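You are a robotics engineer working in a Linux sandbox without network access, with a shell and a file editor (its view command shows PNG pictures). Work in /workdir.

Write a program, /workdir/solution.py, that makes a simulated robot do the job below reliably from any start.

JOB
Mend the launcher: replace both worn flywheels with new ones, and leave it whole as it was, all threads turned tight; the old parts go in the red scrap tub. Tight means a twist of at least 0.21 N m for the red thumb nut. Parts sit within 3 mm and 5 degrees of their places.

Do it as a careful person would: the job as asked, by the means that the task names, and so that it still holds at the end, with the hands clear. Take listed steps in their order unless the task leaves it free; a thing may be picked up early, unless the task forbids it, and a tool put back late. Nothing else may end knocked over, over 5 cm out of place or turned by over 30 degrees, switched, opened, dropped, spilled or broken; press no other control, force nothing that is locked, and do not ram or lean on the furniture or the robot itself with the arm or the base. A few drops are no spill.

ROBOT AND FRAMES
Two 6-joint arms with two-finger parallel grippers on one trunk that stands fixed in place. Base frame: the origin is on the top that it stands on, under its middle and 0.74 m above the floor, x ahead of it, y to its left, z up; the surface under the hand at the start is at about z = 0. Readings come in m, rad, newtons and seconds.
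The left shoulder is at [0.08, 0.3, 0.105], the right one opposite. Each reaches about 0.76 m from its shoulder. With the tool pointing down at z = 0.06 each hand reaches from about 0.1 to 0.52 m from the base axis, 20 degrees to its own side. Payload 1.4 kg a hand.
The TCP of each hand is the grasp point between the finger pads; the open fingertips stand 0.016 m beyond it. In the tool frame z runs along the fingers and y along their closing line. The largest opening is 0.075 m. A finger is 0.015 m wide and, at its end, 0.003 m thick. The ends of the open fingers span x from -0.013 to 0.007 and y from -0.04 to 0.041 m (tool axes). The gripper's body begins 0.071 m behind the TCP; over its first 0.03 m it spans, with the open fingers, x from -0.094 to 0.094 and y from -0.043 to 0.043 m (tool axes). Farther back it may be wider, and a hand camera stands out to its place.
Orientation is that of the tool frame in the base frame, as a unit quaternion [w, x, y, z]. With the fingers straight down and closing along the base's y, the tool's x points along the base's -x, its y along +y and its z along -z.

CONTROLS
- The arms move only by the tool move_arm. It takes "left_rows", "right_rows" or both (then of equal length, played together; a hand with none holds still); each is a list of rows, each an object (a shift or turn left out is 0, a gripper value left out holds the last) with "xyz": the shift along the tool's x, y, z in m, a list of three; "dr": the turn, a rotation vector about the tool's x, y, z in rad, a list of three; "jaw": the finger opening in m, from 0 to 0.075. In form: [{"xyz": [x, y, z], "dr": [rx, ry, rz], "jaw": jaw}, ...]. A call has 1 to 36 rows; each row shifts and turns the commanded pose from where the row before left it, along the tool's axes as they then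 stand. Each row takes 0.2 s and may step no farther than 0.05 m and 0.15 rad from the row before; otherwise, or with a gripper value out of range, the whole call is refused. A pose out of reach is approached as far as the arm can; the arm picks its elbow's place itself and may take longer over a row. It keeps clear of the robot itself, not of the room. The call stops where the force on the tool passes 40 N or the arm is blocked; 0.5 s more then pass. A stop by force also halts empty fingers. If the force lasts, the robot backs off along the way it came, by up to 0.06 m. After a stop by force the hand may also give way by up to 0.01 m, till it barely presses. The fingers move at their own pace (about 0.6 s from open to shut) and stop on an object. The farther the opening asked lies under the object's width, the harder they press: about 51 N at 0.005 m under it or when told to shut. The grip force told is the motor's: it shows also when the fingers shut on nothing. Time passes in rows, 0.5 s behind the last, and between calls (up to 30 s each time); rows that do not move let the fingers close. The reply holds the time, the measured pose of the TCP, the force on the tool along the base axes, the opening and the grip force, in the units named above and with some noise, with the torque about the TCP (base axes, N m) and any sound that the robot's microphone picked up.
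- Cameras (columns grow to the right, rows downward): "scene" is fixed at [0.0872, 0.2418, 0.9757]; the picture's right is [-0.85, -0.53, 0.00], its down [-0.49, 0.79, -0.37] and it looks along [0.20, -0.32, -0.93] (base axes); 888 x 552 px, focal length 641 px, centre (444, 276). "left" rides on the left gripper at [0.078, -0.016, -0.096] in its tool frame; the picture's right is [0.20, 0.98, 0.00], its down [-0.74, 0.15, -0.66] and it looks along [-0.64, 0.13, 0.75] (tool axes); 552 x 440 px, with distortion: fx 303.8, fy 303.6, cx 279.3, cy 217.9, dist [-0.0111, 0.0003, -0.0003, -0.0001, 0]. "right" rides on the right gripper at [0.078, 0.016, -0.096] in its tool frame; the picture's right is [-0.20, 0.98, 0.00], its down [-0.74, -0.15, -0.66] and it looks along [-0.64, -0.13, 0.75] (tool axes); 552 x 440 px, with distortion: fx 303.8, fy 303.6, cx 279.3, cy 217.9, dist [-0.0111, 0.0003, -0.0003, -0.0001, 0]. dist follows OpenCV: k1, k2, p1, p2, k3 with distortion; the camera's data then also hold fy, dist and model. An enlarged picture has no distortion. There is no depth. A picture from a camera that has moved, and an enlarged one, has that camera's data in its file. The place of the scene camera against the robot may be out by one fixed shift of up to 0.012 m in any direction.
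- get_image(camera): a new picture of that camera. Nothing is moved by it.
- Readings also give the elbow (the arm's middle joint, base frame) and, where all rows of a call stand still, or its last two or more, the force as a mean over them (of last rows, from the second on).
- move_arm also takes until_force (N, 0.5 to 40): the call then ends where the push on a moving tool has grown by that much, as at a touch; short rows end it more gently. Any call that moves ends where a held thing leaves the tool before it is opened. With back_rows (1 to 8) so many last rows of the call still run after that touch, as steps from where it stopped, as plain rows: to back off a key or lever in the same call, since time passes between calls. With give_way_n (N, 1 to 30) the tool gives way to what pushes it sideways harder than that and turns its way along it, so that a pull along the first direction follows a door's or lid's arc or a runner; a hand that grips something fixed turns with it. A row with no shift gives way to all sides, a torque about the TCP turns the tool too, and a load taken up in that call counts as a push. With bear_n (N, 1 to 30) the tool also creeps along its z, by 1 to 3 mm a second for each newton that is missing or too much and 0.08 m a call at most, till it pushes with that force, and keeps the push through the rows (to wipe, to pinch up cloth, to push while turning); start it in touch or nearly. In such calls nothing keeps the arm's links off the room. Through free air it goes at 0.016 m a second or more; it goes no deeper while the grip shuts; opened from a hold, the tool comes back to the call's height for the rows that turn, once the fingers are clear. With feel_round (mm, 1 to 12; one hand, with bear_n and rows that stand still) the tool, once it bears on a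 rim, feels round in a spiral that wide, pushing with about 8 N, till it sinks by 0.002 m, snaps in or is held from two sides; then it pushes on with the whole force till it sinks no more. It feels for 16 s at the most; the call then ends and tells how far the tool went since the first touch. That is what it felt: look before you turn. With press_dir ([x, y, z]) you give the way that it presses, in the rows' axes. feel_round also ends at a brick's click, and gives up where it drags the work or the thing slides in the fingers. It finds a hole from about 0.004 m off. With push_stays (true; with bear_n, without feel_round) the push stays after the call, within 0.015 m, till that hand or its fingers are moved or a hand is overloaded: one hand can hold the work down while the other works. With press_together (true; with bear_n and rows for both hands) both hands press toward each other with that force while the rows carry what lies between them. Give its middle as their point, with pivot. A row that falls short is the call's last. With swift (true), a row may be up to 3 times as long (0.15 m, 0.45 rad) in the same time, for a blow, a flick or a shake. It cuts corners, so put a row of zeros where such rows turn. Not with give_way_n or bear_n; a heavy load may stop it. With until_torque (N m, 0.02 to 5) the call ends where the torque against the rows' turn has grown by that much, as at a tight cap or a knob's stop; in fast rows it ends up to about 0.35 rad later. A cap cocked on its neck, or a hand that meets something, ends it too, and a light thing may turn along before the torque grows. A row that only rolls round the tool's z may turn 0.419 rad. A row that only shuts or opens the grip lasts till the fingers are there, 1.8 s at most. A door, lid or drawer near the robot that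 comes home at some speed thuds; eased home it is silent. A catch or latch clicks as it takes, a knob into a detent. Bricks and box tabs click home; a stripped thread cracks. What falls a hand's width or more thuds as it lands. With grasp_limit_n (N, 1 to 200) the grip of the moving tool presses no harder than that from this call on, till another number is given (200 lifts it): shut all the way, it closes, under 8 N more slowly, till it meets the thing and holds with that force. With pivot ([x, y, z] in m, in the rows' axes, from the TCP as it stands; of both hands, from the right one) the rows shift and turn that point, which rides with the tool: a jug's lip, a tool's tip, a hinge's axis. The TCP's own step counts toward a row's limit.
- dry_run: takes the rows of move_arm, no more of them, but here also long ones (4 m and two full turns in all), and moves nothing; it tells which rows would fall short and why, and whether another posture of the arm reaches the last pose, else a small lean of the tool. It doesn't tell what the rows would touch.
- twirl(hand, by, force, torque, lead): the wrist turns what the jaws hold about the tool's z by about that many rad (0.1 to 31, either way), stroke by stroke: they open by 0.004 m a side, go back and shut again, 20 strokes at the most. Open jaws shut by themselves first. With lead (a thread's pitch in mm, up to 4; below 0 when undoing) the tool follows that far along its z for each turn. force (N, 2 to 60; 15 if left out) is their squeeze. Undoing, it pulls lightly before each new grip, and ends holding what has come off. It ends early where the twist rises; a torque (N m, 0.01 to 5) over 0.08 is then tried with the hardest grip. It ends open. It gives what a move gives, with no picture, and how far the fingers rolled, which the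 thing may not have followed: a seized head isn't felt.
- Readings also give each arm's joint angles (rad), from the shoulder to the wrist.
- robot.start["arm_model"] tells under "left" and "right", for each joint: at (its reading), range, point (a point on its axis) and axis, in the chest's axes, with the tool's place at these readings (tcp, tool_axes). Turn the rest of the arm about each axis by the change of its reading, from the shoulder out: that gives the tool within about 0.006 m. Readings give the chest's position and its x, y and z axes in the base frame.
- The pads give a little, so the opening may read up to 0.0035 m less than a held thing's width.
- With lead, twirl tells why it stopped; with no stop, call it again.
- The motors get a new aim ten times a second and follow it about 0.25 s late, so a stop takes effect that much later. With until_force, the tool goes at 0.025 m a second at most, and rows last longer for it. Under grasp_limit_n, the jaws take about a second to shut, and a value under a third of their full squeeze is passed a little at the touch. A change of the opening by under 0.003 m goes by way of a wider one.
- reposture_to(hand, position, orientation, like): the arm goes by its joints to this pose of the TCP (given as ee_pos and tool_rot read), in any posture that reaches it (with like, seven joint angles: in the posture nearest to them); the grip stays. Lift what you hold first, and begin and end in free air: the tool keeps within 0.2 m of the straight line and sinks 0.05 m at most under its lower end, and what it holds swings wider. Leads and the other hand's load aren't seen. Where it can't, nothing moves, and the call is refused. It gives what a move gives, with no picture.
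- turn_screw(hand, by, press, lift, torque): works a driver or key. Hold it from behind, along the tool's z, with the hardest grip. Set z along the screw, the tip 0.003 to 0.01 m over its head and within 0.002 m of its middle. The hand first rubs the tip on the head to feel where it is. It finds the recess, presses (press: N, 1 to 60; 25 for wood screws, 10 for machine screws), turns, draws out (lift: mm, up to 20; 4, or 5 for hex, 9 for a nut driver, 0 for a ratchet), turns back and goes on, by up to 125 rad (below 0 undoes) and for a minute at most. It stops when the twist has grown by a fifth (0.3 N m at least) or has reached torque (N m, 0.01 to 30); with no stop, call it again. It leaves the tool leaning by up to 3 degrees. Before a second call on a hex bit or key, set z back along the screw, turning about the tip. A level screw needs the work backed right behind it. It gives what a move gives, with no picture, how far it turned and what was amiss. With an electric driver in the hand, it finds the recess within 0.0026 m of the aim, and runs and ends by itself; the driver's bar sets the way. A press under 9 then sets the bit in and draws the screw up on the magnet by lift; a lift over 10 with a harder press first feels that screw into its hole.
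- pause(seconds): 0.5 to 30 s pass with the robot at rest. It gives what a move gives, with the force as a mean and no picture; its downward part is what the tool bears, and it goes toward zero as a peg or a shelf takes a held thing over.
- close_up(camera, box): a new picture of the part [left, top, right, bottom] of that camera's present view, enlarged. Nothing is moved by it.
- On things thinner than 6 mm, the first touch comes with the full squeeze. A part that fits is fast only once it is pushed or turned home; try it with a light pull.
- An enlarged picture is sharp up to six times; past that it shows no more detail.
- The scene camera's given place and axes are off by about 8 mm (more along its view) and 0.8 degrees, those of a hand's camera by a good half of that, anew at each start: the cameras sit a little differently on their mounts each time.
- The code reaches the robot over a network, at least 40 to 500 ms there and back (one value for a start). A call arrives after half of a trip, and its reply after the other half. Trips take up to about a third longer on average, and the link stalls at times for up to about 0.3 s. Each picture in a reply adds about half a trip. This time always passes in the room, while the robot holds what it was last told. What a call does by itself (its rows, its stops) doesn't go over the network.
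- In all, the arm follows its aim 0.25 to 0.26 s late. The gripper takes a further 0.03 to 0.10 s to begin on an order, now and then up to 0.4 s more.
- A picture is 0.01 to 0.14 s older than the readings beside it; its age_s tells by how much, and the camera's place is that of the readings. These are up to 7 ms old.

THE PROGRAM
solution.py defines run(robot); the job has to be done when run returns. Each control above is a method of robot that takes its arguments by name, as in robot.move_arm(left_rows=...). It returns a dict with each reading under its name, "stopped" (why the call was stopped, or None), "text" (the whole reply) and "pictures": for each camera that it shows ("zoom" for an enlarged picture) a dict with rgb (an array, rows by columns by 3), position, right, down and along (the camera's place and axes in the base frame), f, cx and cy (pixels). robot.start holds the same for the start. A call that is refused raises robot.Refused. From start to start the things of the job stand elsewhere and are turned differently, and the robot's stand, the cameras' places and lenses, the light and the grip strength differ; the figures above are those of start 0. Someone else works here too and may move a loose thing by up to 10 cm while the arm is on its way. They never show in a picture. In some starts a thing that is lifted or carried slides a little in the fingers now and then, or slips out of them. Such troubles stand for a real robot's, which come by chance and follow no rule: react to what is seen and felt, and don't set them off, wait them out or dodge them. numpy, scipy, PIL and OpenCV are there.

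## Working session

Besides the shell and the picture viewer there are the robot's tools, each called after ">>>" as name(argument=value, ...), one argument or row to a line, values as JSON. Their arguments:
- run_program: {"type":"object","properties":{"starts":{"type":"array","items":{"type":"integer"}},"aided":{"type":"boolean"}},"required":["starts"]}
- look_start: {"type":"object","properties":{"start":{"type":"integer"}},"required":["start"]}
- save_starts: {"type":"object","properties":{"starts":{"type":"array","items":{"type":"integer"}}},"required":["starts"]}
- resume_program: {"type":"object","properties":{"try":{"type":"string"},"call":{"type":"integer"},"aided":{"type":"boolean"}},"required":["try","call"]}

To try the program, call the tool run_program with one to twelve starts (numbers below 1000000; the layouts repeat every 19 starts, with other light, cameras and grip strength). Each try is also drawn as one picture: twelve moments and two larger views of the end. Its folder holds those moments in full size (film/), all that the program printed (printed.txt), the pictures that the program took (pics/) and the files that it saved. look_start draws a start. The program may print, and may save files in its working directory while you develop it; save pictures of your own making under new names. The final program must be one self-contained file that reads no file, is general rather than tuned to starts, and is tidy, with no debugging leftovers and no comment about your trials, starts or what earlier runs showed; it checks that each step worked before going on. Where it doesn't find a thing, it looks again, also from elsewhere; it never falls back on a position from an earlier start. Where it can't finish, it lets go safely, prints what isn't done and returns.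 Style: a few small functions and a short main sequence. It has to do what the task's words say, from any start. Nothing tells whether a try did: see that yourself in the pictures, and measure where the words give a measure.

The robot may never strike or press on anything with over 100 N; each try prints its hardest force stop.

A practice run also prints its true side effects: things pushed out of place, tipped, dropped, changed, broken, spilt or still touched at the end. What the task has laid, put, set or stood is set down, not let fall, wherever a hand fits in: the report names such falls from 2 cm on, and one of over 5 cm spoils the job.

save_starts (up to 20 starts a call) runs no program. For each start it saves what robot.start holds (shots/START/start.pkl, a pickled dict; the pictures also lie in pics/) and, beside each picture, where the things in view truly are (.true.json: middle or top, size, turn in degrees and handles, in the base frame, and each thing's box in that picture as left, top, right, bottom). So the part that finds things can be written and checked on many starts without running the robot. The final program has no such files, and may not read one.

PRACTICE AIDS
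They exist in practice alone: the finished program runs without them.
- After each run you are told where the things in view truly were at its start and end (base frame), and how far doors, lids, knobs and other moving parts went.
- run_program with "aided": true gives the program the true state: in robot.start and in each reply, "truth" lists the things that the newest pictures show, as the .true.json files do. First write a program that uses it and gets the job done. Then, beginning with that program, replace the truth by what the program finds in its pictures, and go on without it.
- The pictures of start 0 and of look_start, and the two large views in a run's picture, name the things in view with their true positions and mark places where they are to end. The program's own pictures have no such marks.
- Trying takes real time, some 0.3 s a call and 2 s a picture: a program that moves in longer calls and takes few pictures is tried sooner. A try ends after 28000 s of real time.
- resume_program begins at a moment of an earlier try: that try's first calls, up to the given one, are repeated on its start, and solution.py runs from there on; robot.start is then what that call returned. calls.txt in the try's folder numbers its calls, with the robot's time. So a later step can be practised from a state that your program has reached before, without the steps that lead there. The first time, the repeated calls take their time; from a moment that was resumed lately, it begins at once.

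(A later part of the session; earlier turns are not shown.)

View /workdir/runs/022_start0/film.png

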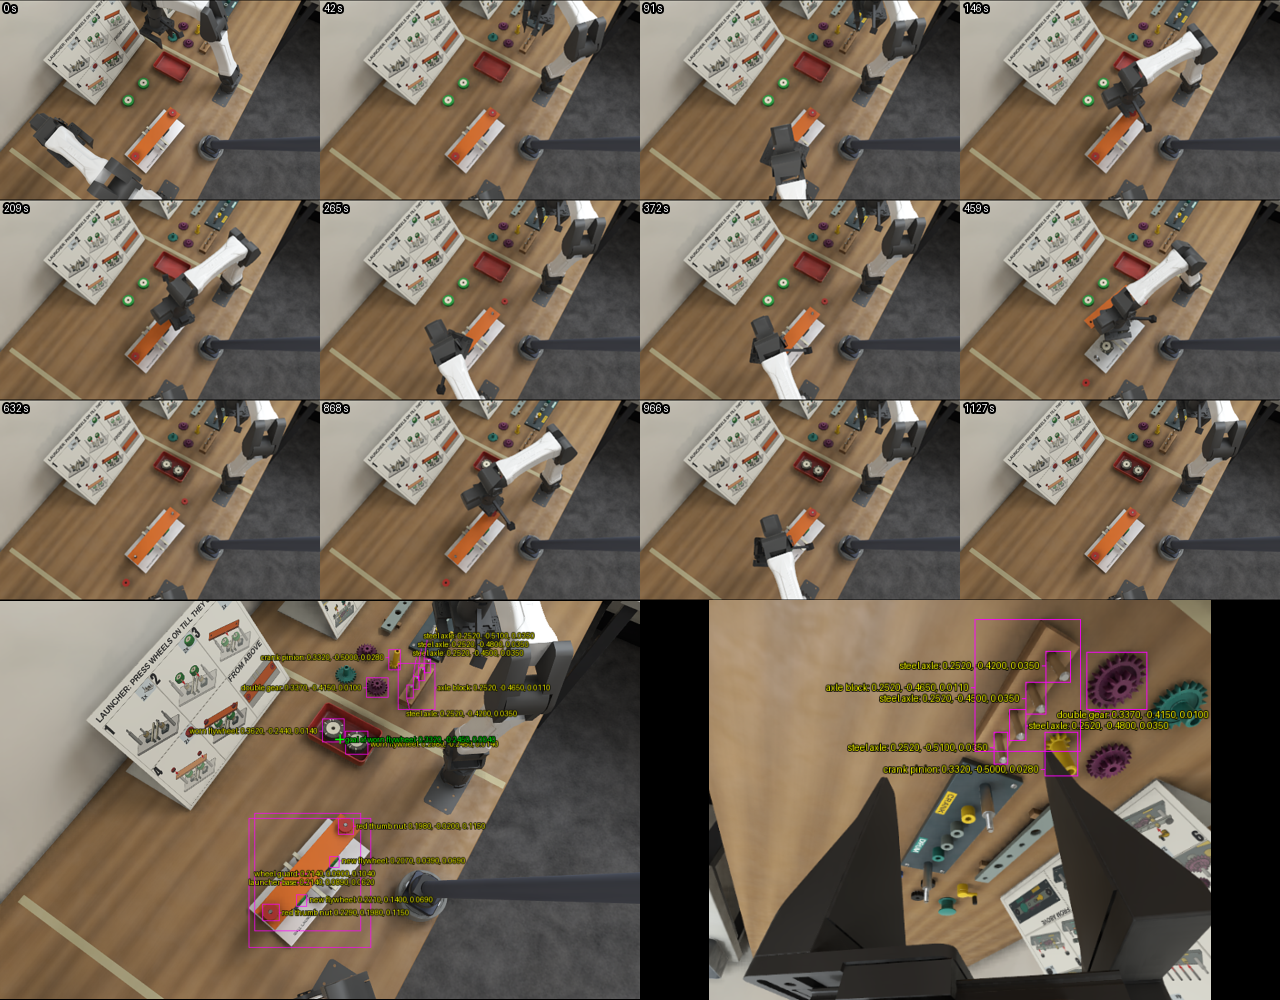

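```bash
cd /workdir; wc -l src/*.py; cat src/a_*.py src/b_*.py src/c_*.py
```

```text
  146 src/a_geometry.py
   89 src/b_things.py
  198 src/c_vision.py
  142 src/d_hand.py
  199 src/e_bench.py
   97 src/f_plan.py
  122 src/g_moves.py
  185 src/h_handling.py
  129 src/i_job.py
 1307 total
"""Mend the launcher: nuts and guard off, worn wheels to the tub, new wheels on, guard and nuts back.

Poses are 4x4 matrices in the base frame; lengths are in m, angles in rad.
"""
from collections import namedtuple
from contextlib import suppress

import cv2
import numpy as np
from scipy.spatial.transform import Rotation

UP = np.array([0.0, 0.0, 1.0])


class Trouble(Exception):
    """A step did not work, and may be tried again."""


class GiveUp(Exception):
    """The job cannot be finished."""


# ---------------------------------------------------------------- poses

def pose(place=(0, 0, 0), turn=(0, 0, 0)):
    """The pose(s) with this place and rotation vector."""
    place, turn = np.broadcast_arrays(np.asarray(place, float), np.asarray(turn, float))
    T = np.tile(np.eye(4), place.shape[:-1] + (1, 1))
    T[..., :3, :3] = Rotation.from_rotvec(turn.reshape(-1, 3).copy()).as_matrix().reshape(turn.shape + (3,))
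    T[..., :3, 3] = place
    return T


def framed(place, axes):
    return pose(place, Rotation.from_matrix(np.transpose(axes)).as_rotvec())


def twist(T):
    """Place and rotation vector of a pose as one 6-vector."""
    return np.r_[T[:3, 3], Rotation.from_matrix(T[:3, :3]).as_rotvec()]


def inv(T):
    return np.linalg.inv(T)


def turned(by):
    """The pose(s) turned about the vertical."""
    return pose(turn=np.multiply.outer(by, UP))


def rotate(T, v):
    return np.einsum("...ij,...j->...i", T[..., :3, :3], v)


def apply(T, points):
    return rotate(T, points) + T[..., :3, 3]


def adjoint(T):
    """Carries a small twist from the frame T to the frame that T is given in."""
    R = T[:3, :3]
    return np.block([[R, np.cross(T[:3, 3], R.T).T], [np.zeros((3, 3)), R]])


def about(point, turn):
    return pose(point, turn) @ pose(-np.asarray(point))


def raised(T, height):
    return pose(np.multiply.outer(height, UP)) @ T


def heading(T):
    return np.arctan2(T[..., 1, 0], T[..., 0, 0])


def upright(T):
    return pose(T[..., :3, 3]) @ turned(heading(T))


def apart(A, B):
    """The level distance between two poses."""
    return np.linalg.norm(A[..., :2, 3] - B[..., :2, 3], axis=-1)


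def spread(*sigmas):
    return np.diag(np.square(sigmas))


def angle(axis, u, v):
    """The turn about a unit axis that takes u toward v."""
    return np.arctan2(np.cross(u, v) @ axis, np.sum(u * v, -1) - (u @ axis) * (v @ axis))


def between(A, B, step, swing):
    """Evenly spaced poses after A up to B."""
    d = twist(inv(A) @ B)
    n = int(np.ceil(max(np.linalg.norm(d[:3]) / step, np.linalg.norm(d[3:]) / swing, 1e-6)))
    parts = np.outer(np.arange(1, n + 1) / n, d)
    return A @ pose(parts[:, :3], parts[:, 3:])


# ---------------------------------------------------------------- arm kinematics

class Arm:
    """Base turn, three parallel hinges and two wrist joints whose axes cross."""
    JOINTS = [0, 1, 3, 4, 5, 6]
    MARGIN = np.array([0.05, 0.05, 0.05, 0.06, 0.1, 0.08])
    LEAST_BEND = 0.55

    def __init__(self, start, side):
        model, chest = start["arm_model"][side], np.array(start["chest position"])
        self.at, limits, points, axes = (np.array(model[k])[self.JOINTS] for k in ("at", "range", "point", "axis"))
        self.low, self.high = limits[:, 0] + self.MARGIN, limits[:, 1] - self.MARGIN
        self.low[2] = self.LEAST_BEND
        self.points, self.axes = points + chest, axes / np.linalg.norm(axes, axis=1)[:, None]
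        self.tool = framed(model["tcp"] + chest, model["tool_axes"])
        self.wrist = self.points[5] + self.axes[5] * ((self.points[4] - self.points[5]) @ self.axes[5])

    def turn(self, joint, by):
        return about(self.points[joint], np.multiply.outer(by, self.axes[joint]))

    def forward(self, q):
        T = self.tool
        for joint in reversed(range(6)):
            T = self.turn(joint, q[..., joint] - self.at[joint]) @ T
        return T

    def inverse(self, T):
        """Joint angles for the tool pose(s) T, elbow up; the elbow is straight where T is too far."""
        (base, shoulder, elbow, hinge), (up, across, _, _, sway, roll) = self.points[:4], self.axes
        G = T @ inv(self.tool)
        q0 = angle(up, np.cross(across, UP), apply(G, self.wrist) - base)
        G = self.turn(0, -q0) @ G
        aim = rotate(G, roll)
        lean = np.arcsin(np.clip(aim @ across, -1, 1)) - np.arcsin(roll @ across)
        q4 = lean * np.sign(np.cross(sway, roll) @ across)
        pitch = angle(across, rotate(self.turn(4, q4), roll), aim)
        q5 = angle(roll, across, rotate(self.turn(4, -q4) @ self.turn(1, -pitch) @ G, across))
        span = apply(G, self.wrist) + rotate(self.turn(1, pitch), hinge - self.wrist) - shoulder
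        upper, fore = elbow - shoulder, hinge - elbow
        bend = (np.sum(span ** 2, -1) - upper @ upper - fore @ fore) / (2 * np.linalg.norm(upper) * np.linalg.norm(fore))
        q2 = np.arccos(np.clip(bend, -1, 1)) - angle(across, upper, fore)
        q1 = angle(across, apply(self.turn(2, q2), hinge) - shoulder, span)
        return self.at + np.stack([q0, q1, q2, pitch - q1 - q2, q4, q5], -1)


# ---------------------------------------------------------------- shapes

# A convex piece, with the colours inside and outside its outline; one without colours only hides others.
Part = namedtuple("Part", "points inside outside weight", defaults=("", "", 1.0))
# Seen from above: half length, half width, corner radius and height of the outline, and bands of
# (colours, from, to) by their distance from that outline, below 0 inside it.
Pattern = namedtuple("Pattern", "length width corner height bands")
# Width between the pads, height of their touch, its distance beyond the TCP, and the way from the pin's top to the seat.
Grip = namedtuple("Grip", "width height depth entry")
Kind = namedtuple("Kind", "name parts pattern grip", defaults=(None,))


def block(length, width, low, high, x=0.0, y=0.0):
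    return np.array([[x + i * length, y + j * width, z] for i in (-1, 1) for j in (-1, 1) for z in (low, high)])


def drum(radius, low, high, x=0.0):
    a = np.linspace(0, 2 * np.pi, 60, endpoint=False)
    return np.vstack([np.c_[x + radius * np.cos(a), radius * np.sin(a), np.full(60, z)] for z in (low, high)])


def rounded(length, width, corner, height):
    return np.vstack([drum(corner, 0, 0)[:60:3] + c for c in block(length - corner, width - corner, height, height)[::2]])


def flywheel(name, colour, hub_edge, tyre_edge):
    parts = [Part(drum(0.0167, 0.0202, 0.0202), *hub_edge),
             Part(np.vstack([drum(0.026, 0.0013, 0.0187), drum(0.0247, 0, 0.02)]), *tyre_edge)]
    bands = [(colour, -0.009, -0.001), ("light paler", -0.021, -0.012), ("wood light red", 0.01, 0.018)]
    return Kind(name, parts, Pattern(0.026, 0.026, 0.026, 0.02, bands), Grip(0.052, 0.012, 0.008, 0.034))


STUD, SHAFT = 0.11, 0.051
STUD_TOP, SHAFT_TOP = 0.124, 0.093
PITCH, THREAD = 0.00125, 0.0075

NEW = flywheel("new flywheel", "green", ("light wood dark", "green"), ("green", "wood light dark red orange"))
WORN = flywheel("worn flywheel", "dark dimmer", ("paler", "dimmer"), ("dark light", "wood red orange paler"))
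NUT = Kind("thumb nut", [Part(drum(0.01465, 0.004, 0.0139), "red", "orange wood light dark", 0.3)],
           Pattern(0.015, 0.015, 0.015, 0.011, [("red", -0.01, -0.002), ("orange wood light dark", 0.007, 0.013)]),
           Grip(0.03, 0.011, 0.01, 0.016))
GUARD = Kind("guard", [Part(block(0.1278, 0.0258, 0.0002, 0.0078), "orange", "wood light")],
             Pattern(0.128, 0.026, 0, 0.006, [("orange red", -0.026, -0.003), ("wood light dark", 0.006, 0.016)]),
             Grip(0.052, 0.005, 0.0125, 0.024))
TUB = Kind("scrap tub", [Part(np.vstack([rounded(0.0795, 0.0495, 0.0125, 0.035), rounded(0.0745, 0.045, 0.008, 0)]),
                              "red orange dark", "wood", 0.3)],
           Pattern(0.08, 0.05, 0.01, 0.02, [("red", -0.016, -0.002), ("wood light dark", 0.014, 0.026)]))
TUB_WALLS = [block(0.08, 0.003, 0, 0.035, y=y) for y in (-0.047, 0.047)] + \
            [block(0.003, 0.05, 0, 0.035, x=x) for x in (-0.077, 0.077)]
LAUNCHER = Kind("launcher",
                [Part(drum(0.004, 0.1, STUD_TOP, x)) for x in (-STUD, STUD)] +
                [Part(drum(0.008, 0.012, 0.1, x)) for x in (-STUD, STUD)] +
                [Part(drum(0.004, 0.059, SHAFT_TOP, x)) for x in (-SHAFT, SHAFT)] +
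                [Part(drum(0.021, 0.012, 0.058, x)) for x in (-SHAFT, SHAFT)] +
                [Part(block(0.005, 0.064, 0.012, 0.048, x)) for x in (-0.013, 0.013)] +
                [Part(block(0.1296, 0.0594, 0.012, 0.012), "light", "wood")],
                Pattern(0.13, 0.06, 0, 0.012, [("light", -0.018, -0.002), ("wood", 0.008, 0.018)]))

# The edges of both fingers that the left hand's camera sees, with the jaws shut (tool frame).
FINGER_EDGES = np.array([
    [[5.91, -21.58, -46.04], [5.57, -7.82, -12.4], [5.57, -2.81, 15.58], [2.29, -0.83, 18.31],
     [-10.19, 0.13, 10.66], [-59.26, -2.94, -45.61]],
    [[-48.69, 1.78, -33.37], [-7.26, -0.43, 13.91], [4.31, 0.01, 15.35], [5.69, 2.38, 15.34],
     [5.94, 7.07, -12.46], [6.25, 19.63, -43.32]]]) / 1000


def underside(kind):
    length, width = kind.pattern[:2]
    if length == width:
        return drum(width, 0, 0)[:60:2]
    return np.array([[x, y, 0] for x in np.linspace(-length, length, 27) for y in (-width, 0, width)])


def finger_edges(side, opening):
    edges = FINGER_EDGES + np.multiply.outer([[-opening / 2], [opening / 2]], [0, 1, 0])
    return edges if side == "left" else edges[::-1, ::-1] * [1, -1, 1]


def hand_points(opening):
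    """Points on the fingers and under the gripper's body (tool frame)."""
    points = [[x, y, -0.066] for x in np.linspace(-0.094, 0.094, 13) for y in np.linspace(-0.055, 0.055, 7)]
    for z in (0.016, 0.008, 0.0, -0.01, -0.02, -0.032, -0.046):
        back = np.interp(z, [-0.046, 0.016], [-0.059, -0.007])
        thick = np.interp(z, [-0.046, -0.012, 0.016], [0.022, 0.008, 0.003])
        points += [[x, side * (opening / 2 + y), z] for x in np.linspace(back, 0.006, int(2.5 - back / 0.01))
                   for y in (0, thick) for side in (-1, 1)]
    return np.array(points)


# ---------------------------------------------------------------- pictures

Fit = namedtuple("Fit", "pose weight good shown")
UPPER_ROWS = 200


def wood_colour(pictures):
    """The table's colour as one camera shows it."""
    rgb = np.concatenate([p["rgb"][:UPPER_ROWS:4, ::4].reshape(-1, 3) for p in pictures]) + 1.0
    warm, yellow = np.log(rgb[:, :2] / rgb[:, 1:]).T
    return np.median(rgb[(abs(warm - 0.28) < 0.2) & (abs(yellow - 0.38) < 0.18)], 0)


def sample(image, pixels):
    pixels = pixels.astype(np.float32)
    return cv2.remap(image, pixels[..., 0], pixels[..., 1], cv2.INTER_LINEAR)


def across(pixels, normals, offsets):
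    """Rows of pixels along the normals of an edge."""
    return pixels[:, None] + offsets[..., None] * normals[:, None]


class View:
    """A picture sorted into colours, with its lens. Points are given in the camera's frame."""

    def __init__(self, picture, wood):
        self.focal = np.array([picture["f"], picture.get("fy", picture["f"])])
        self.centre = np.array([picture["cx"], picture["cy"]]) - 0.5
        self.dist = picture.get("dist", np.zeros(5))
        self.image = picture["rgb"].astype(np.float32)
        r, g, b = cv2.split(cv2.GaussianBlur(self.image, (0, 0), 0.7) * np.float32([130, 95, 62] / wood) + 5)
        warm, yellow, self.brightness = np.log(r / g), np.log(g / b), np.log(r + g + b)
        tint, relief = warm + yellow, self.brightness - cv2.GaussianBlur(self.brightness, (0, 0), 4)
        vivid = (warm > 0.3) & (warm > 0.17 + 0.6 * yellow) | (warm > 0.36) & (tint > 1)
        plain = (abs(warm - 0.15) < 0.35) & (abs(yellow - 0.25) < 0.37) & ~vivid
        self.colours = {
            "orange": vivid & (yellow > 0.55 * warm),
            "red": vivid & (yellow <= 0.55 * warm) & (yellow > -0.05),
            "green": (warm < -0.25) & (yellow > 0.3),
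            "wood": plain & (tint >= 0.41) & (tint <= 1) & (r > 60),
            "light": plain & (tint < 0.41) & (g > 82),
        }
        self.colours["dark"] = (warm < 0.55) & ~np.any(list(self.colours.values()), 0)
        self.colours.update(paler=relief > 0.04, dimmer=relief < -0.04)
        self.hidden = np.zeros(r.shape, np.uint8)

    def mask(self, colours, hidden):
        return (np.any([self.colours[name] for name in colours.split()], 0) & (hidden == 0)).astype(np.float32)

    def pixels(self, points):
        x, y = np.moveaxis(points[..., :2] / np.maximum(points[..., 2:], 0.002), -1, 0)
        (k1, k2, p1, p2, k3), rr = self.dist, np.minimum(x * x + y * y, 3)
        k = 1 + rr * (k1 + rr * (k2 + rr * k3))
        bent = [x * k + 2 * p1 * x * y + p2 * (rr + 2 * x * x), y * k + p1 * (rr + 2 * y * y) + 2 * p2 * x * y]
        return np.clip(np.stack(bent, -1) * self.focal + self.centre, -9000, 9000)

    def cover(self, hidden, points, margin=3):
        """Marks what a convex piece hides."""
        if (points[:, 2] > 0.01).any():
            hull = cv2.convexHull(self.pixels(points).astype(np.int32))
            cv2.fillConvexPoly(hidden, hull, 1)
            cv2.polylines(hidden, [hull], True, 1, 2 * margin + 1)

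    def cover_fingers(self, fingers):
        for finger in fingers:
            edge = self.pixels(finger)
            (left, top), (right, low) = edge[0] + [-60, 60], edge[-1] + 60
            shape = np.vstack([edge, [[right, low], [right, 999], [left, 999], [left, top]]]).astype(np.int32)
            cv2.fillPoly(self.hidden, [shape], 1)
            cv2.polylines(self.hidden, [shape], True, 1, 5)
        self.hidden[int(self.centre[1] + 0.38 * self.focal[1]):] = 1

    def outline(self, points, hidden):
        """Points, pixels and outward normals along the visible outline of a convex piece."""
        points = points[points[:, 2] > 0.01]
        if len(points) < 3:
            return np.zeros((0, 3)), np.zeros((0, 2)), np.zeros((0, 2))
        rays = points / points[:, 2:]
        order = cv2.convexHull(np.float32(1000 * rays[:, :2]), returnPoints=False)[:, 0]
        order = np.r_[order, order[0]]
        sides = np.diff(rays[order, :2], axis=0)
        lengths = np.linalg.norm(sides, axis=1) + 1e-12
        run = np.r_[0, np.cumsum(lengths)]
        marks = np.arange(2, run[-1] * self.focal[0], 4) / self.focal[0]
        side = np.searchsorted(run, marks) - 1
        x, y, nearness = (np.interp(marks, run, v[order]) for v in (rays[:, 0], rays[:, 1], 1 / points[:, 2]))
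        edge = np.c_[x, y, np.ones_like(x)] / nearness[:, None]
        pixels, normals = self.pixels(edge), (sides[:, ::-1] * [1, -1] / lengths[:, None])[side]
        shown = ((pixels > 3) & (pixels < np.array(hidden.shape[::-1]) - 4)).all(1)
        shown[shown] = hidden[tuple(pixels[shown].astype(int).T[::-1])] == 0
        return edge[shown], pixels[shown], normals[shown]

    def sharpen(self, pixels, normals):
        """Moves pixels along their normals to the middle of the change of colour there."""
        for _ in range(2):
            colours = sample(self.image, across(pixels, normals, np.arange(-3, 3.1, 0.5)))
            inner, outer = colours[:, :2].mean(1, keepdims=True), colours[:, -2:].mean(1, keepdims=True)
            share = ((colours - outer) * (inner - outer)).sum(2) / (((inner - outer) ** 2).sum(2) + 1e-6)
            pixels = pixels + normals * np.clip(6.5 * (np.clip(share, -0.2, 1.2).mean(1) - 0.5), -1.5, 1.5)[:, None]
        return pixels

    def borders(self, part, pixels, normals, reach):
        """Where the part's inside colour meets its outside colour near each pixel, and whether it does."""
        offsets, n = np.arange(-reach - 4.0, reach + 5), 2 * reach + 1
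        inner, outer = (sample(self.mask(colours, self.hidden), across(pixels, normals, offsets))
                        for colours in (part.inside, part.outside))
        score = sum(inner[:, k:k + n] for k in (0, 1, 2)) * sum(outer[:, k:k + n] for k in (6, 7, 8)) / 9
        best = (score + 0.1 * (inner[:, 3:3 + n] + outer[:, 5:5 + n]) - 0.3 * abs(offsets[4:-4]) / (reach + 3)).argmax(1)
        return self.sharpen(pixels + (best - reach)[:, None] * normals, normals), score[range(len(best)), best] > 0.6

    def align(self, T, prior, doubt, points, pixels, normals, weights, reach):
        """Robust least squares for the pose T that lays points on edges; doubt is the prior's covariance."""
        firm = inv(doubt)
        for step in range(6):
            seen = apply(T, points)
            miss = ((self.pixels(seen) - pixels) * normals).sum(1)
            slope = normals * self.focal / seen[:, 2:]
            slope = np.c_[slope, -(slope * seen[:, :2]).sum(1) / seen[:, 2]] @ T[:3, :3]
            J, scale = np.c_[slope, np.cross(points, slope)], max(0.6, reach / (3 + step))
            weighted = J.T * weights / (1 + (miss / scale) ** 2) ** 2 / max(1, scale) ** 2
            change = -np.linalg.solve(weighted @ J + firm, weighted @ miss + firm @ twist(inv(prior) @ T))
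            T = T @ pose(change[:3], change[3:])
        return T, weighted @ J, int((abs(miss) < 1.2).sum())

    def fit(self, parts, prior, doubt, start=None, reaches=(20, 10, 5, 3)):
        """Fits the outlines of a thing's parts, upper ones first, to the picture."""
        result = Fit(prior if start is None else start, np.zeros((6, 6)), 0, 0)
        for reach in reaches:
            T, hidden, matches, shown = result.pose, self.hidden.copy(), [], 0
            for part in parts:
                edge, pixels, normals = self.outline(apply(T, part.points), hidden)
                self.cover(hidden, apply(T, part.points))
                if part.inside and len(edge):
                    pixels, found = self.borders(part, pixels, normals, reach)
                    matches.append([v[found] for v in (apply(inv(T), edge), pixels, normals,
                                                       np.full(len(edge), part.weight))])
                    shown += len(edge)
            if not matches:
                return result._replace(good=0, shown=0)
            result = Fit(*self.align(T, prior, doubt, *map(np.concatenate, zip(*matches)), reach), shown)
        return result

    def fit_mount(self, given, fingers):
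        """The camera's true pose in the tool frame, from where it sees the fingers."""
        def edge_points(T):
            ends = zip(fingers[:, :-1].reshape(-1, 3), fingers[:, 1:].reshape(-1, 3))
            points, normals = [], []
            for a, b in ends:
                dx, dy = self.pixels(apply(T, b)) - self.pixels(apply(T, a))
                n = int(np.clip(np.hypot(dx, dy) / 4, 2, 12))
                points += list(np.linspace(a, b, n + 2)[1:-1])
                normals += [np.array([dy, -dx]) / np.hypot(dx, dy)] * n
            return np.array(points), np.array(normals)

        def contrast(pixels, step):
            return sample(self.brightness, pixels + step) - sample(self.brightness, pixels - step)

        prior = inv(given)
        points, normals = edge_points(prior)
        shifts = np.mgrid[-9:9.1:0.6, -9:9.1:0.6, -15:15.1:1.2].reshape(3, -1).T / 1000
        score = np.clip(contrast(self.pixels(apply(prior, points) + shifts[:, None]), 2 * normals), -0.5, 0.5).mean(1)
        T = pose(shifts[score.argmax()]) @ prior
        doubt = adjoint(given) @ spread(0.003, 0.003, 0.005, 0.005, 0.005, 0.005) @ adjoint(given).T
        for reach in (4, 3, 2):
            pixels, offsets = self.pixels(apply(T, points)), np.arange(-reach, reach + 0.1, 0.5)
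            steps = contrast(across(pixels, normals, offsets), 1.5 * normals[:, None])
            pixels, found = self.sharpen(pixels + offsets[steps.argmax(1), None] * normals, normals), steps.max(1) > 0.15
            T, _, _ = self.align(T, prior, doubt, points[found], pixels[found], normals[found], 8.0, reach)
        return inv(T)

    def from_above(self, camera, cells, colours, hidden):
        """At each of a level grid of cells: 1 where it shows these colours, -1 where others, 0 where unseen."""
        offsets = cells - camera[:3, 3]
        steep = np.linalg.norm(offsets[..., :2], axis=-1) < -2.4 * offsets[..., 2]
        signs = 2 * self.mask(colours, hidden) - (hidden == 0)
        return sample(signs, self.pixels(offsets @ camera[:3, :3])) * steep

    def spot(self, camera, pattern, base, cells, wanted):
        """Score and place of the best match of a pattern that stands at height base on one of the wanted cells."""
        cell = cells[1, 0, 0] - cells[0, 0, 0]
        maps = [self.from_above(camera, cells + (base + pattern.height) * UP, colours, self.hidden)
                for colours, _, _ in pattern.bands]
        half = int((pattern.length + 0.03) / cell)
        grid, best = np.moveaxis(np.mgrid[-half:half + 1, -half:half + 1] * cell, 0, -1), (0.0, None)
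        if (maps[0] > 0.5).sum() < 10:
            return best
        for yaw in [0] if pattern.length == pattern.width else np.radians(range(0, 180, 5)):
            beyond = abs(grid @ turned(yaw)[:2, :2]) - [pattern.length, pattern.width] + pattern.corner
            distance = np.linalg.norm(np.maximum(beyond, 0), axis=-1) + np.minimum(beyond.max(-1), 0) - pattern.corner
            kernels = [(distance >= low) & (distance <= high) for _, low, high in pattern.bands]
            scores = [cv2.filter2D(m, -1, k / k.sum(), borderType=cv2.BORDER_CONSTANT) for m, k in zip(maps, kernels)]
            score = (np.min(scores, 0) + np.mean(scores, 0)) / 2 * wanted
            if score.max() > best[0]:
                best = score.max(), pose(cells.reshape(-1, 3)[score.argmax()] + base * UP, yaw * UP)
        return best
```

```bash
cd /workdir; cat src/d_*.py src/e_*.py
```

```text
# ---------------------------------------------------------------- hands

def camera_pose(picture):
    return framed(picture["position"], [picture["right"], picture["down"], picture["along"]])


def pointing_down(place, yaw=0.0, tilt=0.0):
    """A tool pose with the fingers down and tilted forward about their closing line."""
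    return pose(place) @ turned(yaw) @ pose(turn=[0, np.pi - tilt, 0])


class Hand:
    """An arm with its gripper and camera. It is given true poses, and allows for the errors of its readings."""
    LEANS = np.array(sorted(np.arange(-0.6, 1.2, 0.02), key=abs))

    def __init__(self, robot, side):
        self.robot, self.side, self.arm = robot, side, Arm(robot.start, side)
        self.outward = 1 if side == "left" else -1
        self.errors = np.zeros(9)  # six joint offsets and a shift of the base
        self.sent = self.wood = None
        self.load = self.hold = None  # what it holds, and the tool's pose in that thing's frame
        self.take(robot.start)
        self.mount = inv(self.arm.forward(self.q)) @ camera_pose(robot.start["pictures"][side])

    def take(self, reply):
        w, *xyz = reply[self.side + "_tool_rot"]
        self.q = self.arm.inverse(pose(reply[self.side + "_ee_pos"], Rotation.from_quat([*xyz, w]).as_rotvec()))
        self.opening, self.twist, self.text = reply[self.side + "_width"], reply[self.side + "_moment"][2], reply["text"]

    def at(self, q, errors=None):
        errors = self.errors if errors is None else errors
        return pose(errors[6:]) @ self.arm.forward(q + errors[:6])

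    @property
    def tool(self):
        return self.at(self.q)

    def joints(self, T):
        return self.arm.inverse(pose(-self.errors[6:]) @ T) - self.errors[:6]

    def slack(self, T):
        """How far the pose(s) T keep the joints from their limits; below 0 is out of reach."""
        q = self.joints(T)
        return np.minimum(q - self.arm.low, self.arm.high - q).min(-1)

    def polar(self, T):
        x, y = np.moveaxis(T[..., :2, 3] - self.arm.points[0, :2], -1, 0)
        return np.hypot(x, y), np.arctan2(y, x)

    def station(self, radius, azimuth, height, roll=0.0, tilt=0.0):
        """A tool pose given about the arm's base."""
        place = self.arm.points[0] * [1, 1, 0] + [radius * np.cos(azimuth), radius * np.sin(azimuth), height]
        return pointing_down(place, azimuth + roll, tilt)

    def leaned(self, T):
        """The pose(s) T, leaned about the TCP as little as it takes to reach them."""
        axis = rotate(turned(self.polar(T)[1]), [0, -1, 0])
        options = about(T[..., None, :3, 3], self.LEANS[:, None] * axis[..., None, :]) @ T[..., None, :, :]
        best = np.minimum(self.slack(options), 0).argmax(-1)
        return np.take_along_axis(options, best[..., None, None, None], -3)[..., 0, :, :]

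    def play(self, *steps, catch_up=0.0, swing=0.14, **options):
        """Goes through poses; a number sets the jaws. It first makes up for this share of the tool's lag."""
        here, rows = self.arm.forward(self.q), []
        sent = here if self.sent is None else self.sent @ pose(*np.split(catch_up * twist(inv(self.sent) @ here), 2))
        for step in steps:
            if np.isscalar(step):
                rows.append({"jaw": float(step)})
                continue
            for T in between(sent, self.arm.forward(self.joints(step)), 0.045, swing):
                shift, turn = np.split(twist(inv(sent) @ T), 2)
                rows.append({"xyz": shift.round(4).tolist(), "dr": turn.round(3).tolist()})  # as the robot rounds them
                sent = sent @ pose(*rows[-1].values())
        self.sent = None
        for first in range(0, len(rows), 36):
            reply = self.robot.move_arm(**{self.side + "_rows": rows[first:first + 36]}, **options)
            self.take(reply)
            if reply["stopped"]:
                raise Trouble(f"the {self.side} hand was stopped ({reply['stopped']})")
        self.sent = None if "out of reach" in self.text else sent

    def miss(self, T):
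        """The shift and turn, in the base axes, that the tool lacks to T."""
        return np.r_[T[:3, 3] - self.tool[:3, 3], twist(T @ inv(self.tool))[3:]]

    def settle(self, T, within):
        """Comes down on T till it is there; always from above, so that friction acts the same way."""
        for _ in range(6):
            self.play(raised(T, 0.01), raised(T, 0.004), T, T, T, catch_up=0.7)
            miss = self.miss(T)
            if np.linalg.norm(miss[:2]) < within and abs(miss[2]) < 2 * within and max(abs(miss[3:])) < 10 * within:
                return
        if np.linalg.norm(miss[:2]) > 0.004 or abs(miss[2]) > 0.007:
            raise Trouble(f"the {self.side} hand does not get to its place")

    def feel_for_hole(self):
        down = rotate(inv(self.tool), -UP).tolist()
        self.take(self.robot.move_arm(**{self.side + "_rows": [{}, {}]}, bear_n=6, feel_round=6, press_dir=down))
        self.sent = None

    def steady_twist(self):
        twists = [self.twist]
        for _ in range(2):
            self.take(self.robot.pause(seconds=0.5))
            twists.append(self.twist)
        return np.mean(twists)

    def shoot(self):
        return self.robot.get_image(camera=self.side)["pictures"][self.side], self.q, self.opening

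    def get_to_know(self, shots):
        """Learns the camera's colours and how it sits on the gripper."""
        self.wood = wood_colour([picture for picture, _, _ in shots])
        mounts = [View(picture, self.wood).fit_mount(self.mount, finger_edges(self.side, opening))
                  for picture, _, opening in shots]
        change = np.median([twist(inv(self.mount) @ mount) for mount in mounts], 0)
        self.mount = self.mount @ pose(change[:3], change[3:])

    def view(self, shot=None):
        picture, q, opening = shot or self.shoot()
        view = View(picture, self.wood)
        view.hand, view.q = self, q
        view.cover_fingers(apply(inv(self.mount), finger_edges(self.side, opening)))
        return view

    def holds(self, thing):
        return abs(self.opening - thing.kind.grip.width + 0.001) < 0.004

    def check_load(self, view):
        """Measures how the load lies in the fingers, and marks what it hides."""
        parts, T, A = self.load.kind.parts, inv(self.hold @ self.mount), adjoint(self.hold)
        if not self.holds(self.load):
            raise Trouble(f"the {self.load.name} slipped out of the fingers")
        fit = view.fit(parts, T, A @ spread(0.003, 0.0004, 0.003, 0.015, 0.06, 0.01) @ A.T, reaches=(30, 15, 8, 4, 3))
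        if fit.good >= max(14, 0.4 * fit.shown):
            self.hold = inv(self.mount @ fit.pose)
        view.cover(view.hidden, apply(inv(self.hold @ self.mount), parts[-1].points), 5)

    def camera(self, view, errors=None):
        return self.at(view.q, errors) @ self.mount


# ---------------------------------------------------------------- what is known of the bench

CELL = 0.002
CELLS = np.stack(np.broadcast_arrays(*np.mgrid[-0.12:0.68:CELL, -0.8:0.8:CELL], 0.0), -1)
GAPS = np.arange(0, 0.0241, 0.004)


def cell_of(points):
    index = np.rint((points[..., :2] - CELLS[0, 0, :2]) / CELL).astype(np.int32)
    return np.clip(index, 0, np.int32(CELLS.shape[:2]) - 1)


def footprint(points):
    mask = np.zeros(CELLS.shape[:2], np.uint8)
    return cv2.fillConvexPoly(mask, cv2.convexHull(cell_of(points)[:, ::-1].copy()), 1)


def grown(image, by):
    size = 2 * round(by / CELL) + 1
    return cv2.dilate(image, cv2.getStructuringElement(cv2.MORPH_ELLIPSE, (size, size)))


class Thing:
    """Its place is where it was last known, None while it is held. Its seat is its pose on the launcher or tub."""

    def __init__(self, kind, seat=None, on=None):
        self.kind, self.name, self.seat, self.on = kind, kind.name, seat, on
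        self.place, self.lost = None, False


class Bench:
    """The things, the free table, and a Kalman filter of both hands' errors and the launcher's x, y and yaw."""
    HAND_DOUBT = [0.02, 0.015, 0.015, 0.05, 0.05, 0.05, 0.012, 0.012, 0.008]
    LOOK_NOISE = spread(0.001, 0.001, 0.001, 0.005, 0.005, 0.005)
    LOOSE = spread(0.02, 0.02, 0.001, 0.005, 0.005, 0.15)

    def __init__(self, robot):
        self.hands = [Hand(robot, "left"), Hand(robot, "right")]
        self.state, self.doubt = np.zeros(21), spread(*self.HAND_DOUBT, *self.HAND_DOUBT, 0.05, 0.05, 0.2)
        self.hands[0].errors, self.hands[1].errors = self.state[:9], self.state[9:18]
        self.launcher, self.tub = Thing(LAUNCHER), Thing(TUB)
        self.guard = Thing(GUARD, pose([0, 0, 0.1]), self.launcher)
        self.nuts = [Thing(NUT, pose([x, 0, 0.108]), self.launcher) for x in (-STUD, STUD)]
        self.worn = [Thing(WORN, pose([x, 0, 0.059]), self.launcher) for x in (-SHAFT, SHAFT)]
        self.new = [Thing(NEW, wheel.seat) for wheel in self.worn]
        self.things = [*self.nuts, self.guard, *self.worn, *self.new, self.tub, self.launcher]
        self.bare, self.busy = np.zeros(CELLS.shape[:2], bool), None

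    def set_place(self, thing, place):
        thing.place, thing.lost = place, False
        for rider in self.things:
            if rider.on is thing:
                self.set_place(rider, place @ rider.seat)

    def launcher_pushed(self, by=0.002):
        self.doubt[18:, 18:] += spread(by, by, 5 * by)

    def parts(self, thing):
        """The parts of a thing; the launcher's include whatever sits on it."""
        if thing is not self.launcher:
            return thing.kind.parts
        riders = [part._replace(points=apply(rider.seat, part.points), inside="" if rider.kind is WORN else part.inside)
                  for rider in self.things if rider.on is thing for part in rider.kind.parts]
        return sorted(riders + LAUNCHER.parts, key=lambda part: -part.points[:, 2].mean())

    def expected(self, view, thing):
        """The thing's pose in the camera's frame, its slopes to the filter's state, and its covariance."""
        hand = view.hand

        def relative(state):
            place = pose([*state[18:20], 0], state[20] * UP) if thing is self.launcher else thing.place
            return inv(hand.camera(view, state[:9] if hand is self.hands[0] else state[9:18])) @ place

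        T = relative(self.state)
        J = np.transpose([twist(inv(T) @ relative(self.state + step)) for step in 1e-5 * np.eye(21)]) / 1e-5
        A = adjoint(inv(hand.mount @ T))
        return T, J, J @ self.doubt @ J.T + A @ self.LOOK_NOISE @ A.T

    def spot(self, view, thing, near=None):
        """Score and place of the best match for a thing; a match close to the place near counts for more."""
        covered = self.guard.on is thing
        pattern, base = (GUARD.pattern, self.guard.seat[2, 3]) if covered else (thing.kind.pattern, 0.0)
        cells = CELLS[::2, ::2]
        wanted = np.ones(cells.shape[:2])
        if near is not None:
            wanted -= np.minimum(np.linalg.norm(cells - near[:3, 3] * [1, 1, 0], axis=-1), 0.3)
        for twin in self.things:
            if twin is not thing and twin.kind is thing.kind and twin.place is not None and not twin.lost:
                wanted *= np.linalg.norm(cells[..., :2] - twin.place[:2, 3], axis=-1) > 1.5 * pattern.length
        score, place = view.spot(view.hand.camera(view), pattern, base, cells, wanted)
        if place is None:
            return 0.0, None
        flipped = near is not None and np.cos(heading(place) - heading(near)) < 0
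        return score, raised(place, -base) @ turned(np.pi * flipped)

    def locate(self, view, thing):
        """Sets the thing's place from a picture, and tells how sure that is (m); None if it isn't seen."""
        camera, parts = view.hand.camera(view), self.parts(thing)
        T, _, doubt = self.expected(view, thing)
        score, spotted = self.spot(view, thing, camera @ T)
        starts = [T] + ([inv(camera) @ spotted] if score > 0.3 else [])
        fit = max((view.fit(parts, start, doubt + self.LOOSE) for start in starts), key=lambda fit: fit.good)
        if fit.good < (60 if thing is self.launcher else 14) or fit.good < 0.5 * fit.shown:
            return None
        if thing is self.launcher:
            after = self.learn(view, fit)
        else:
            self.set_place(thing, upright(camera @ fit.pose))
            after = inv(inv(doubt + self.LOOSE) + 0.3 * fit.weight)
        arm = thing.kind.pattern.length - thing.kind.pattern.width
        return np.sqrt(after[0, 0] + after[1, 1] + after[5, 5] * arm ** 2)

    def learn(self, view, fit):
        """Updates the filter from a fit of the launcher; returns the covariance of where it was seen."""
        T, J, doubt = self.expected(view, self.launcher)
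        miss, weight = twist(inv(T) @ fit.pose), 0.3 * fit.weight
        if miss @ weight @ np.linalg.solve(np.eye(6) + doubt @ weight, miss) > 40:
            self.launcher_pushed(max(0.003, np.linalg.norm(miss[:2]), abs(miss[5]) / 5))
            T, J, doubt = self.expected(view, self.launcher)
        fit, before = view.fit(self.parts(self.launcher), T, doubt, fit.pose, (4, 3)), self.state.copy()
        for _ in range(3):
            gain = self.doubt @ J.T @ inv(doubt)
            self.state[:] = before + gain @ (twist(inv(T) @ fit.pose) + J @ (self.state - before))
            T, J, doubt = self.expected(view, self.launcher)
        gain, after = self.doubt @ J.T @ inv(doubt), inv(inv(doubt) + 0.3 * fit.weight)
        self.doubt -= gain @ (doubt - after) @ gain.T
        self.set_place(self.launcher, view.hand.camera(view) @ fit.pose)
        return after

    def find(self, views, thing):
        """Looks through pictures for a thing, wherever it is; tells whether it was found."""
        near = thing.place
        matches = sorted(((*self.spot(view, thing, near), view) for view in views), key=lambda match: -match[0])
        for score, place, view in matches:
            if score < 0.35:
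                break
            thing.place = place
            if thing is self.launcher:
                self.state[18:] = *place[:2, 3], heading(place)
            if self.locate(view, thing):
                return True
        thing.place = near
        return False

    def off_seat(self, view, thing):
        """How far a thing stands off its seat on the launcher, just located in this picture; None if not seen."""
        above = [part._replace(points=apply(inv(thing.seat), part.points), inside="")
                 for part in self.parts(self.launcher) if part.points[:, 2].min() > thing.seat[2, 3] + 0.003
                 and abs(part.points[:, 0].mean() - thing.seat[0, 3]) > 0.01]
        T, sway = inv(view.hand.camera(view)) @ thing.place, 0.05 if thing.kind is GUARD else 0.003
        doubt = spread(0.0005, 0.0005, 0.01, sway, sway, 0.003)
        fit = max((view.fit(above + thing.kind.parts, T, doubt, T @ pose(rise * UP)) for rise in (0, 0.012, 0.03)),
                  key=lambda fit: fit.good)
        if fit.good < 14 or fit.good < 0.5 * fit.shown:
            return None
        return apply(inv(T) @ fit.pose, underside(thing.kind))[:, 2].max()

    def note_table(self, view):
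        """Marks where the picture shows bare table, and where something coloured that isn't known."""
        camera, hidden = view.hand.camera(view), view.hidden.copy()
        for thing in self.things:
            if thing.place is not None:
                view.cover(hidden, apply(inv(camera) @ thing.place, np.vstack([p.points for p in thing.kind.parts])), 8)
        self.bare |= view.from_above(camera, CELLS, "wood", hidden) > 0.9
        self.bare &= view.from_above(camera, CELLS, "green red orange", hidden) < 0.9

    def heights(self, without=None):
        """Maps of how high things stand within each of GAPS of a cell; the unknown counts as standing."""
        known, owned = np.full(CELLS.shape[:2], -1, np.float32), np.zeros(CELLS.shape[:2], np.uint8)
        for thing in self.things:
            if thing.place is not None:
                for points in TUB_WALLS if thing is self.tub else [part.points for part in thing.kind.parts]:
                    points = apply(thing.place, points)
                    mask = footprint(points)
                    owned |= mask
                    if thing is not without:
                        known[mask > 0] = np.maximum(known[mask > 0], points[:, 2].max())
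        free = cv2.morphologyEx(self.bare | grown(owned, 0.046), cv2.MORPH_CLOSE, np.ones((7, 7)))
        depth = CELL * cv2.distanceTransform(1 - free, cv2.DIST_L2, 5)
        known = np.where(free, known, np.minimum(0.03 + 2 * depth, 0.07))
        leaflets = cv2.morphologyEx(1 - free, cv2.MORPH_OPEN, np.ones((21, 61))) & (CELLS[..., 0] > 0.35)
        behind = CELL * np.cumsum(np.maximum.accumulate(leaflets), 0)
        known = np.maximum(known, np.where(behind > 0, np.minimum(0.02 + 2.3 * behind, 0.28), -1))
        robot = [drum(0.055, 0, 0.5)]
        for hand in self.hands:
            base = hand.arm.points[0] * [1, 1, 0]
            robot += [drum(0.045, 0, 0.16) + base, block(0.04, 0.1, 0, 0.06) + base]
        for points in robot:
            known = np.maximum(known, np.where(footprint(points), points[:, 2].max(), -1))
        return np.array([grown(np.float32(known), gap) for gap in GAPS])


def tightness(heights, poses, points):
    """0 where points riding on each pose have ample room to their sides, up to 1 where they touch something."""
    points = points @ np.swapaxes(poses[..., :3, :3], -1, -2) + poses[..., None, :3, 3]
    i, j = np.moveaxis(cell_of(points), -1, 0)
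    return np.mean([(points[..., 2] < height[i, j]).any(-1) for height in heights], 0)
```

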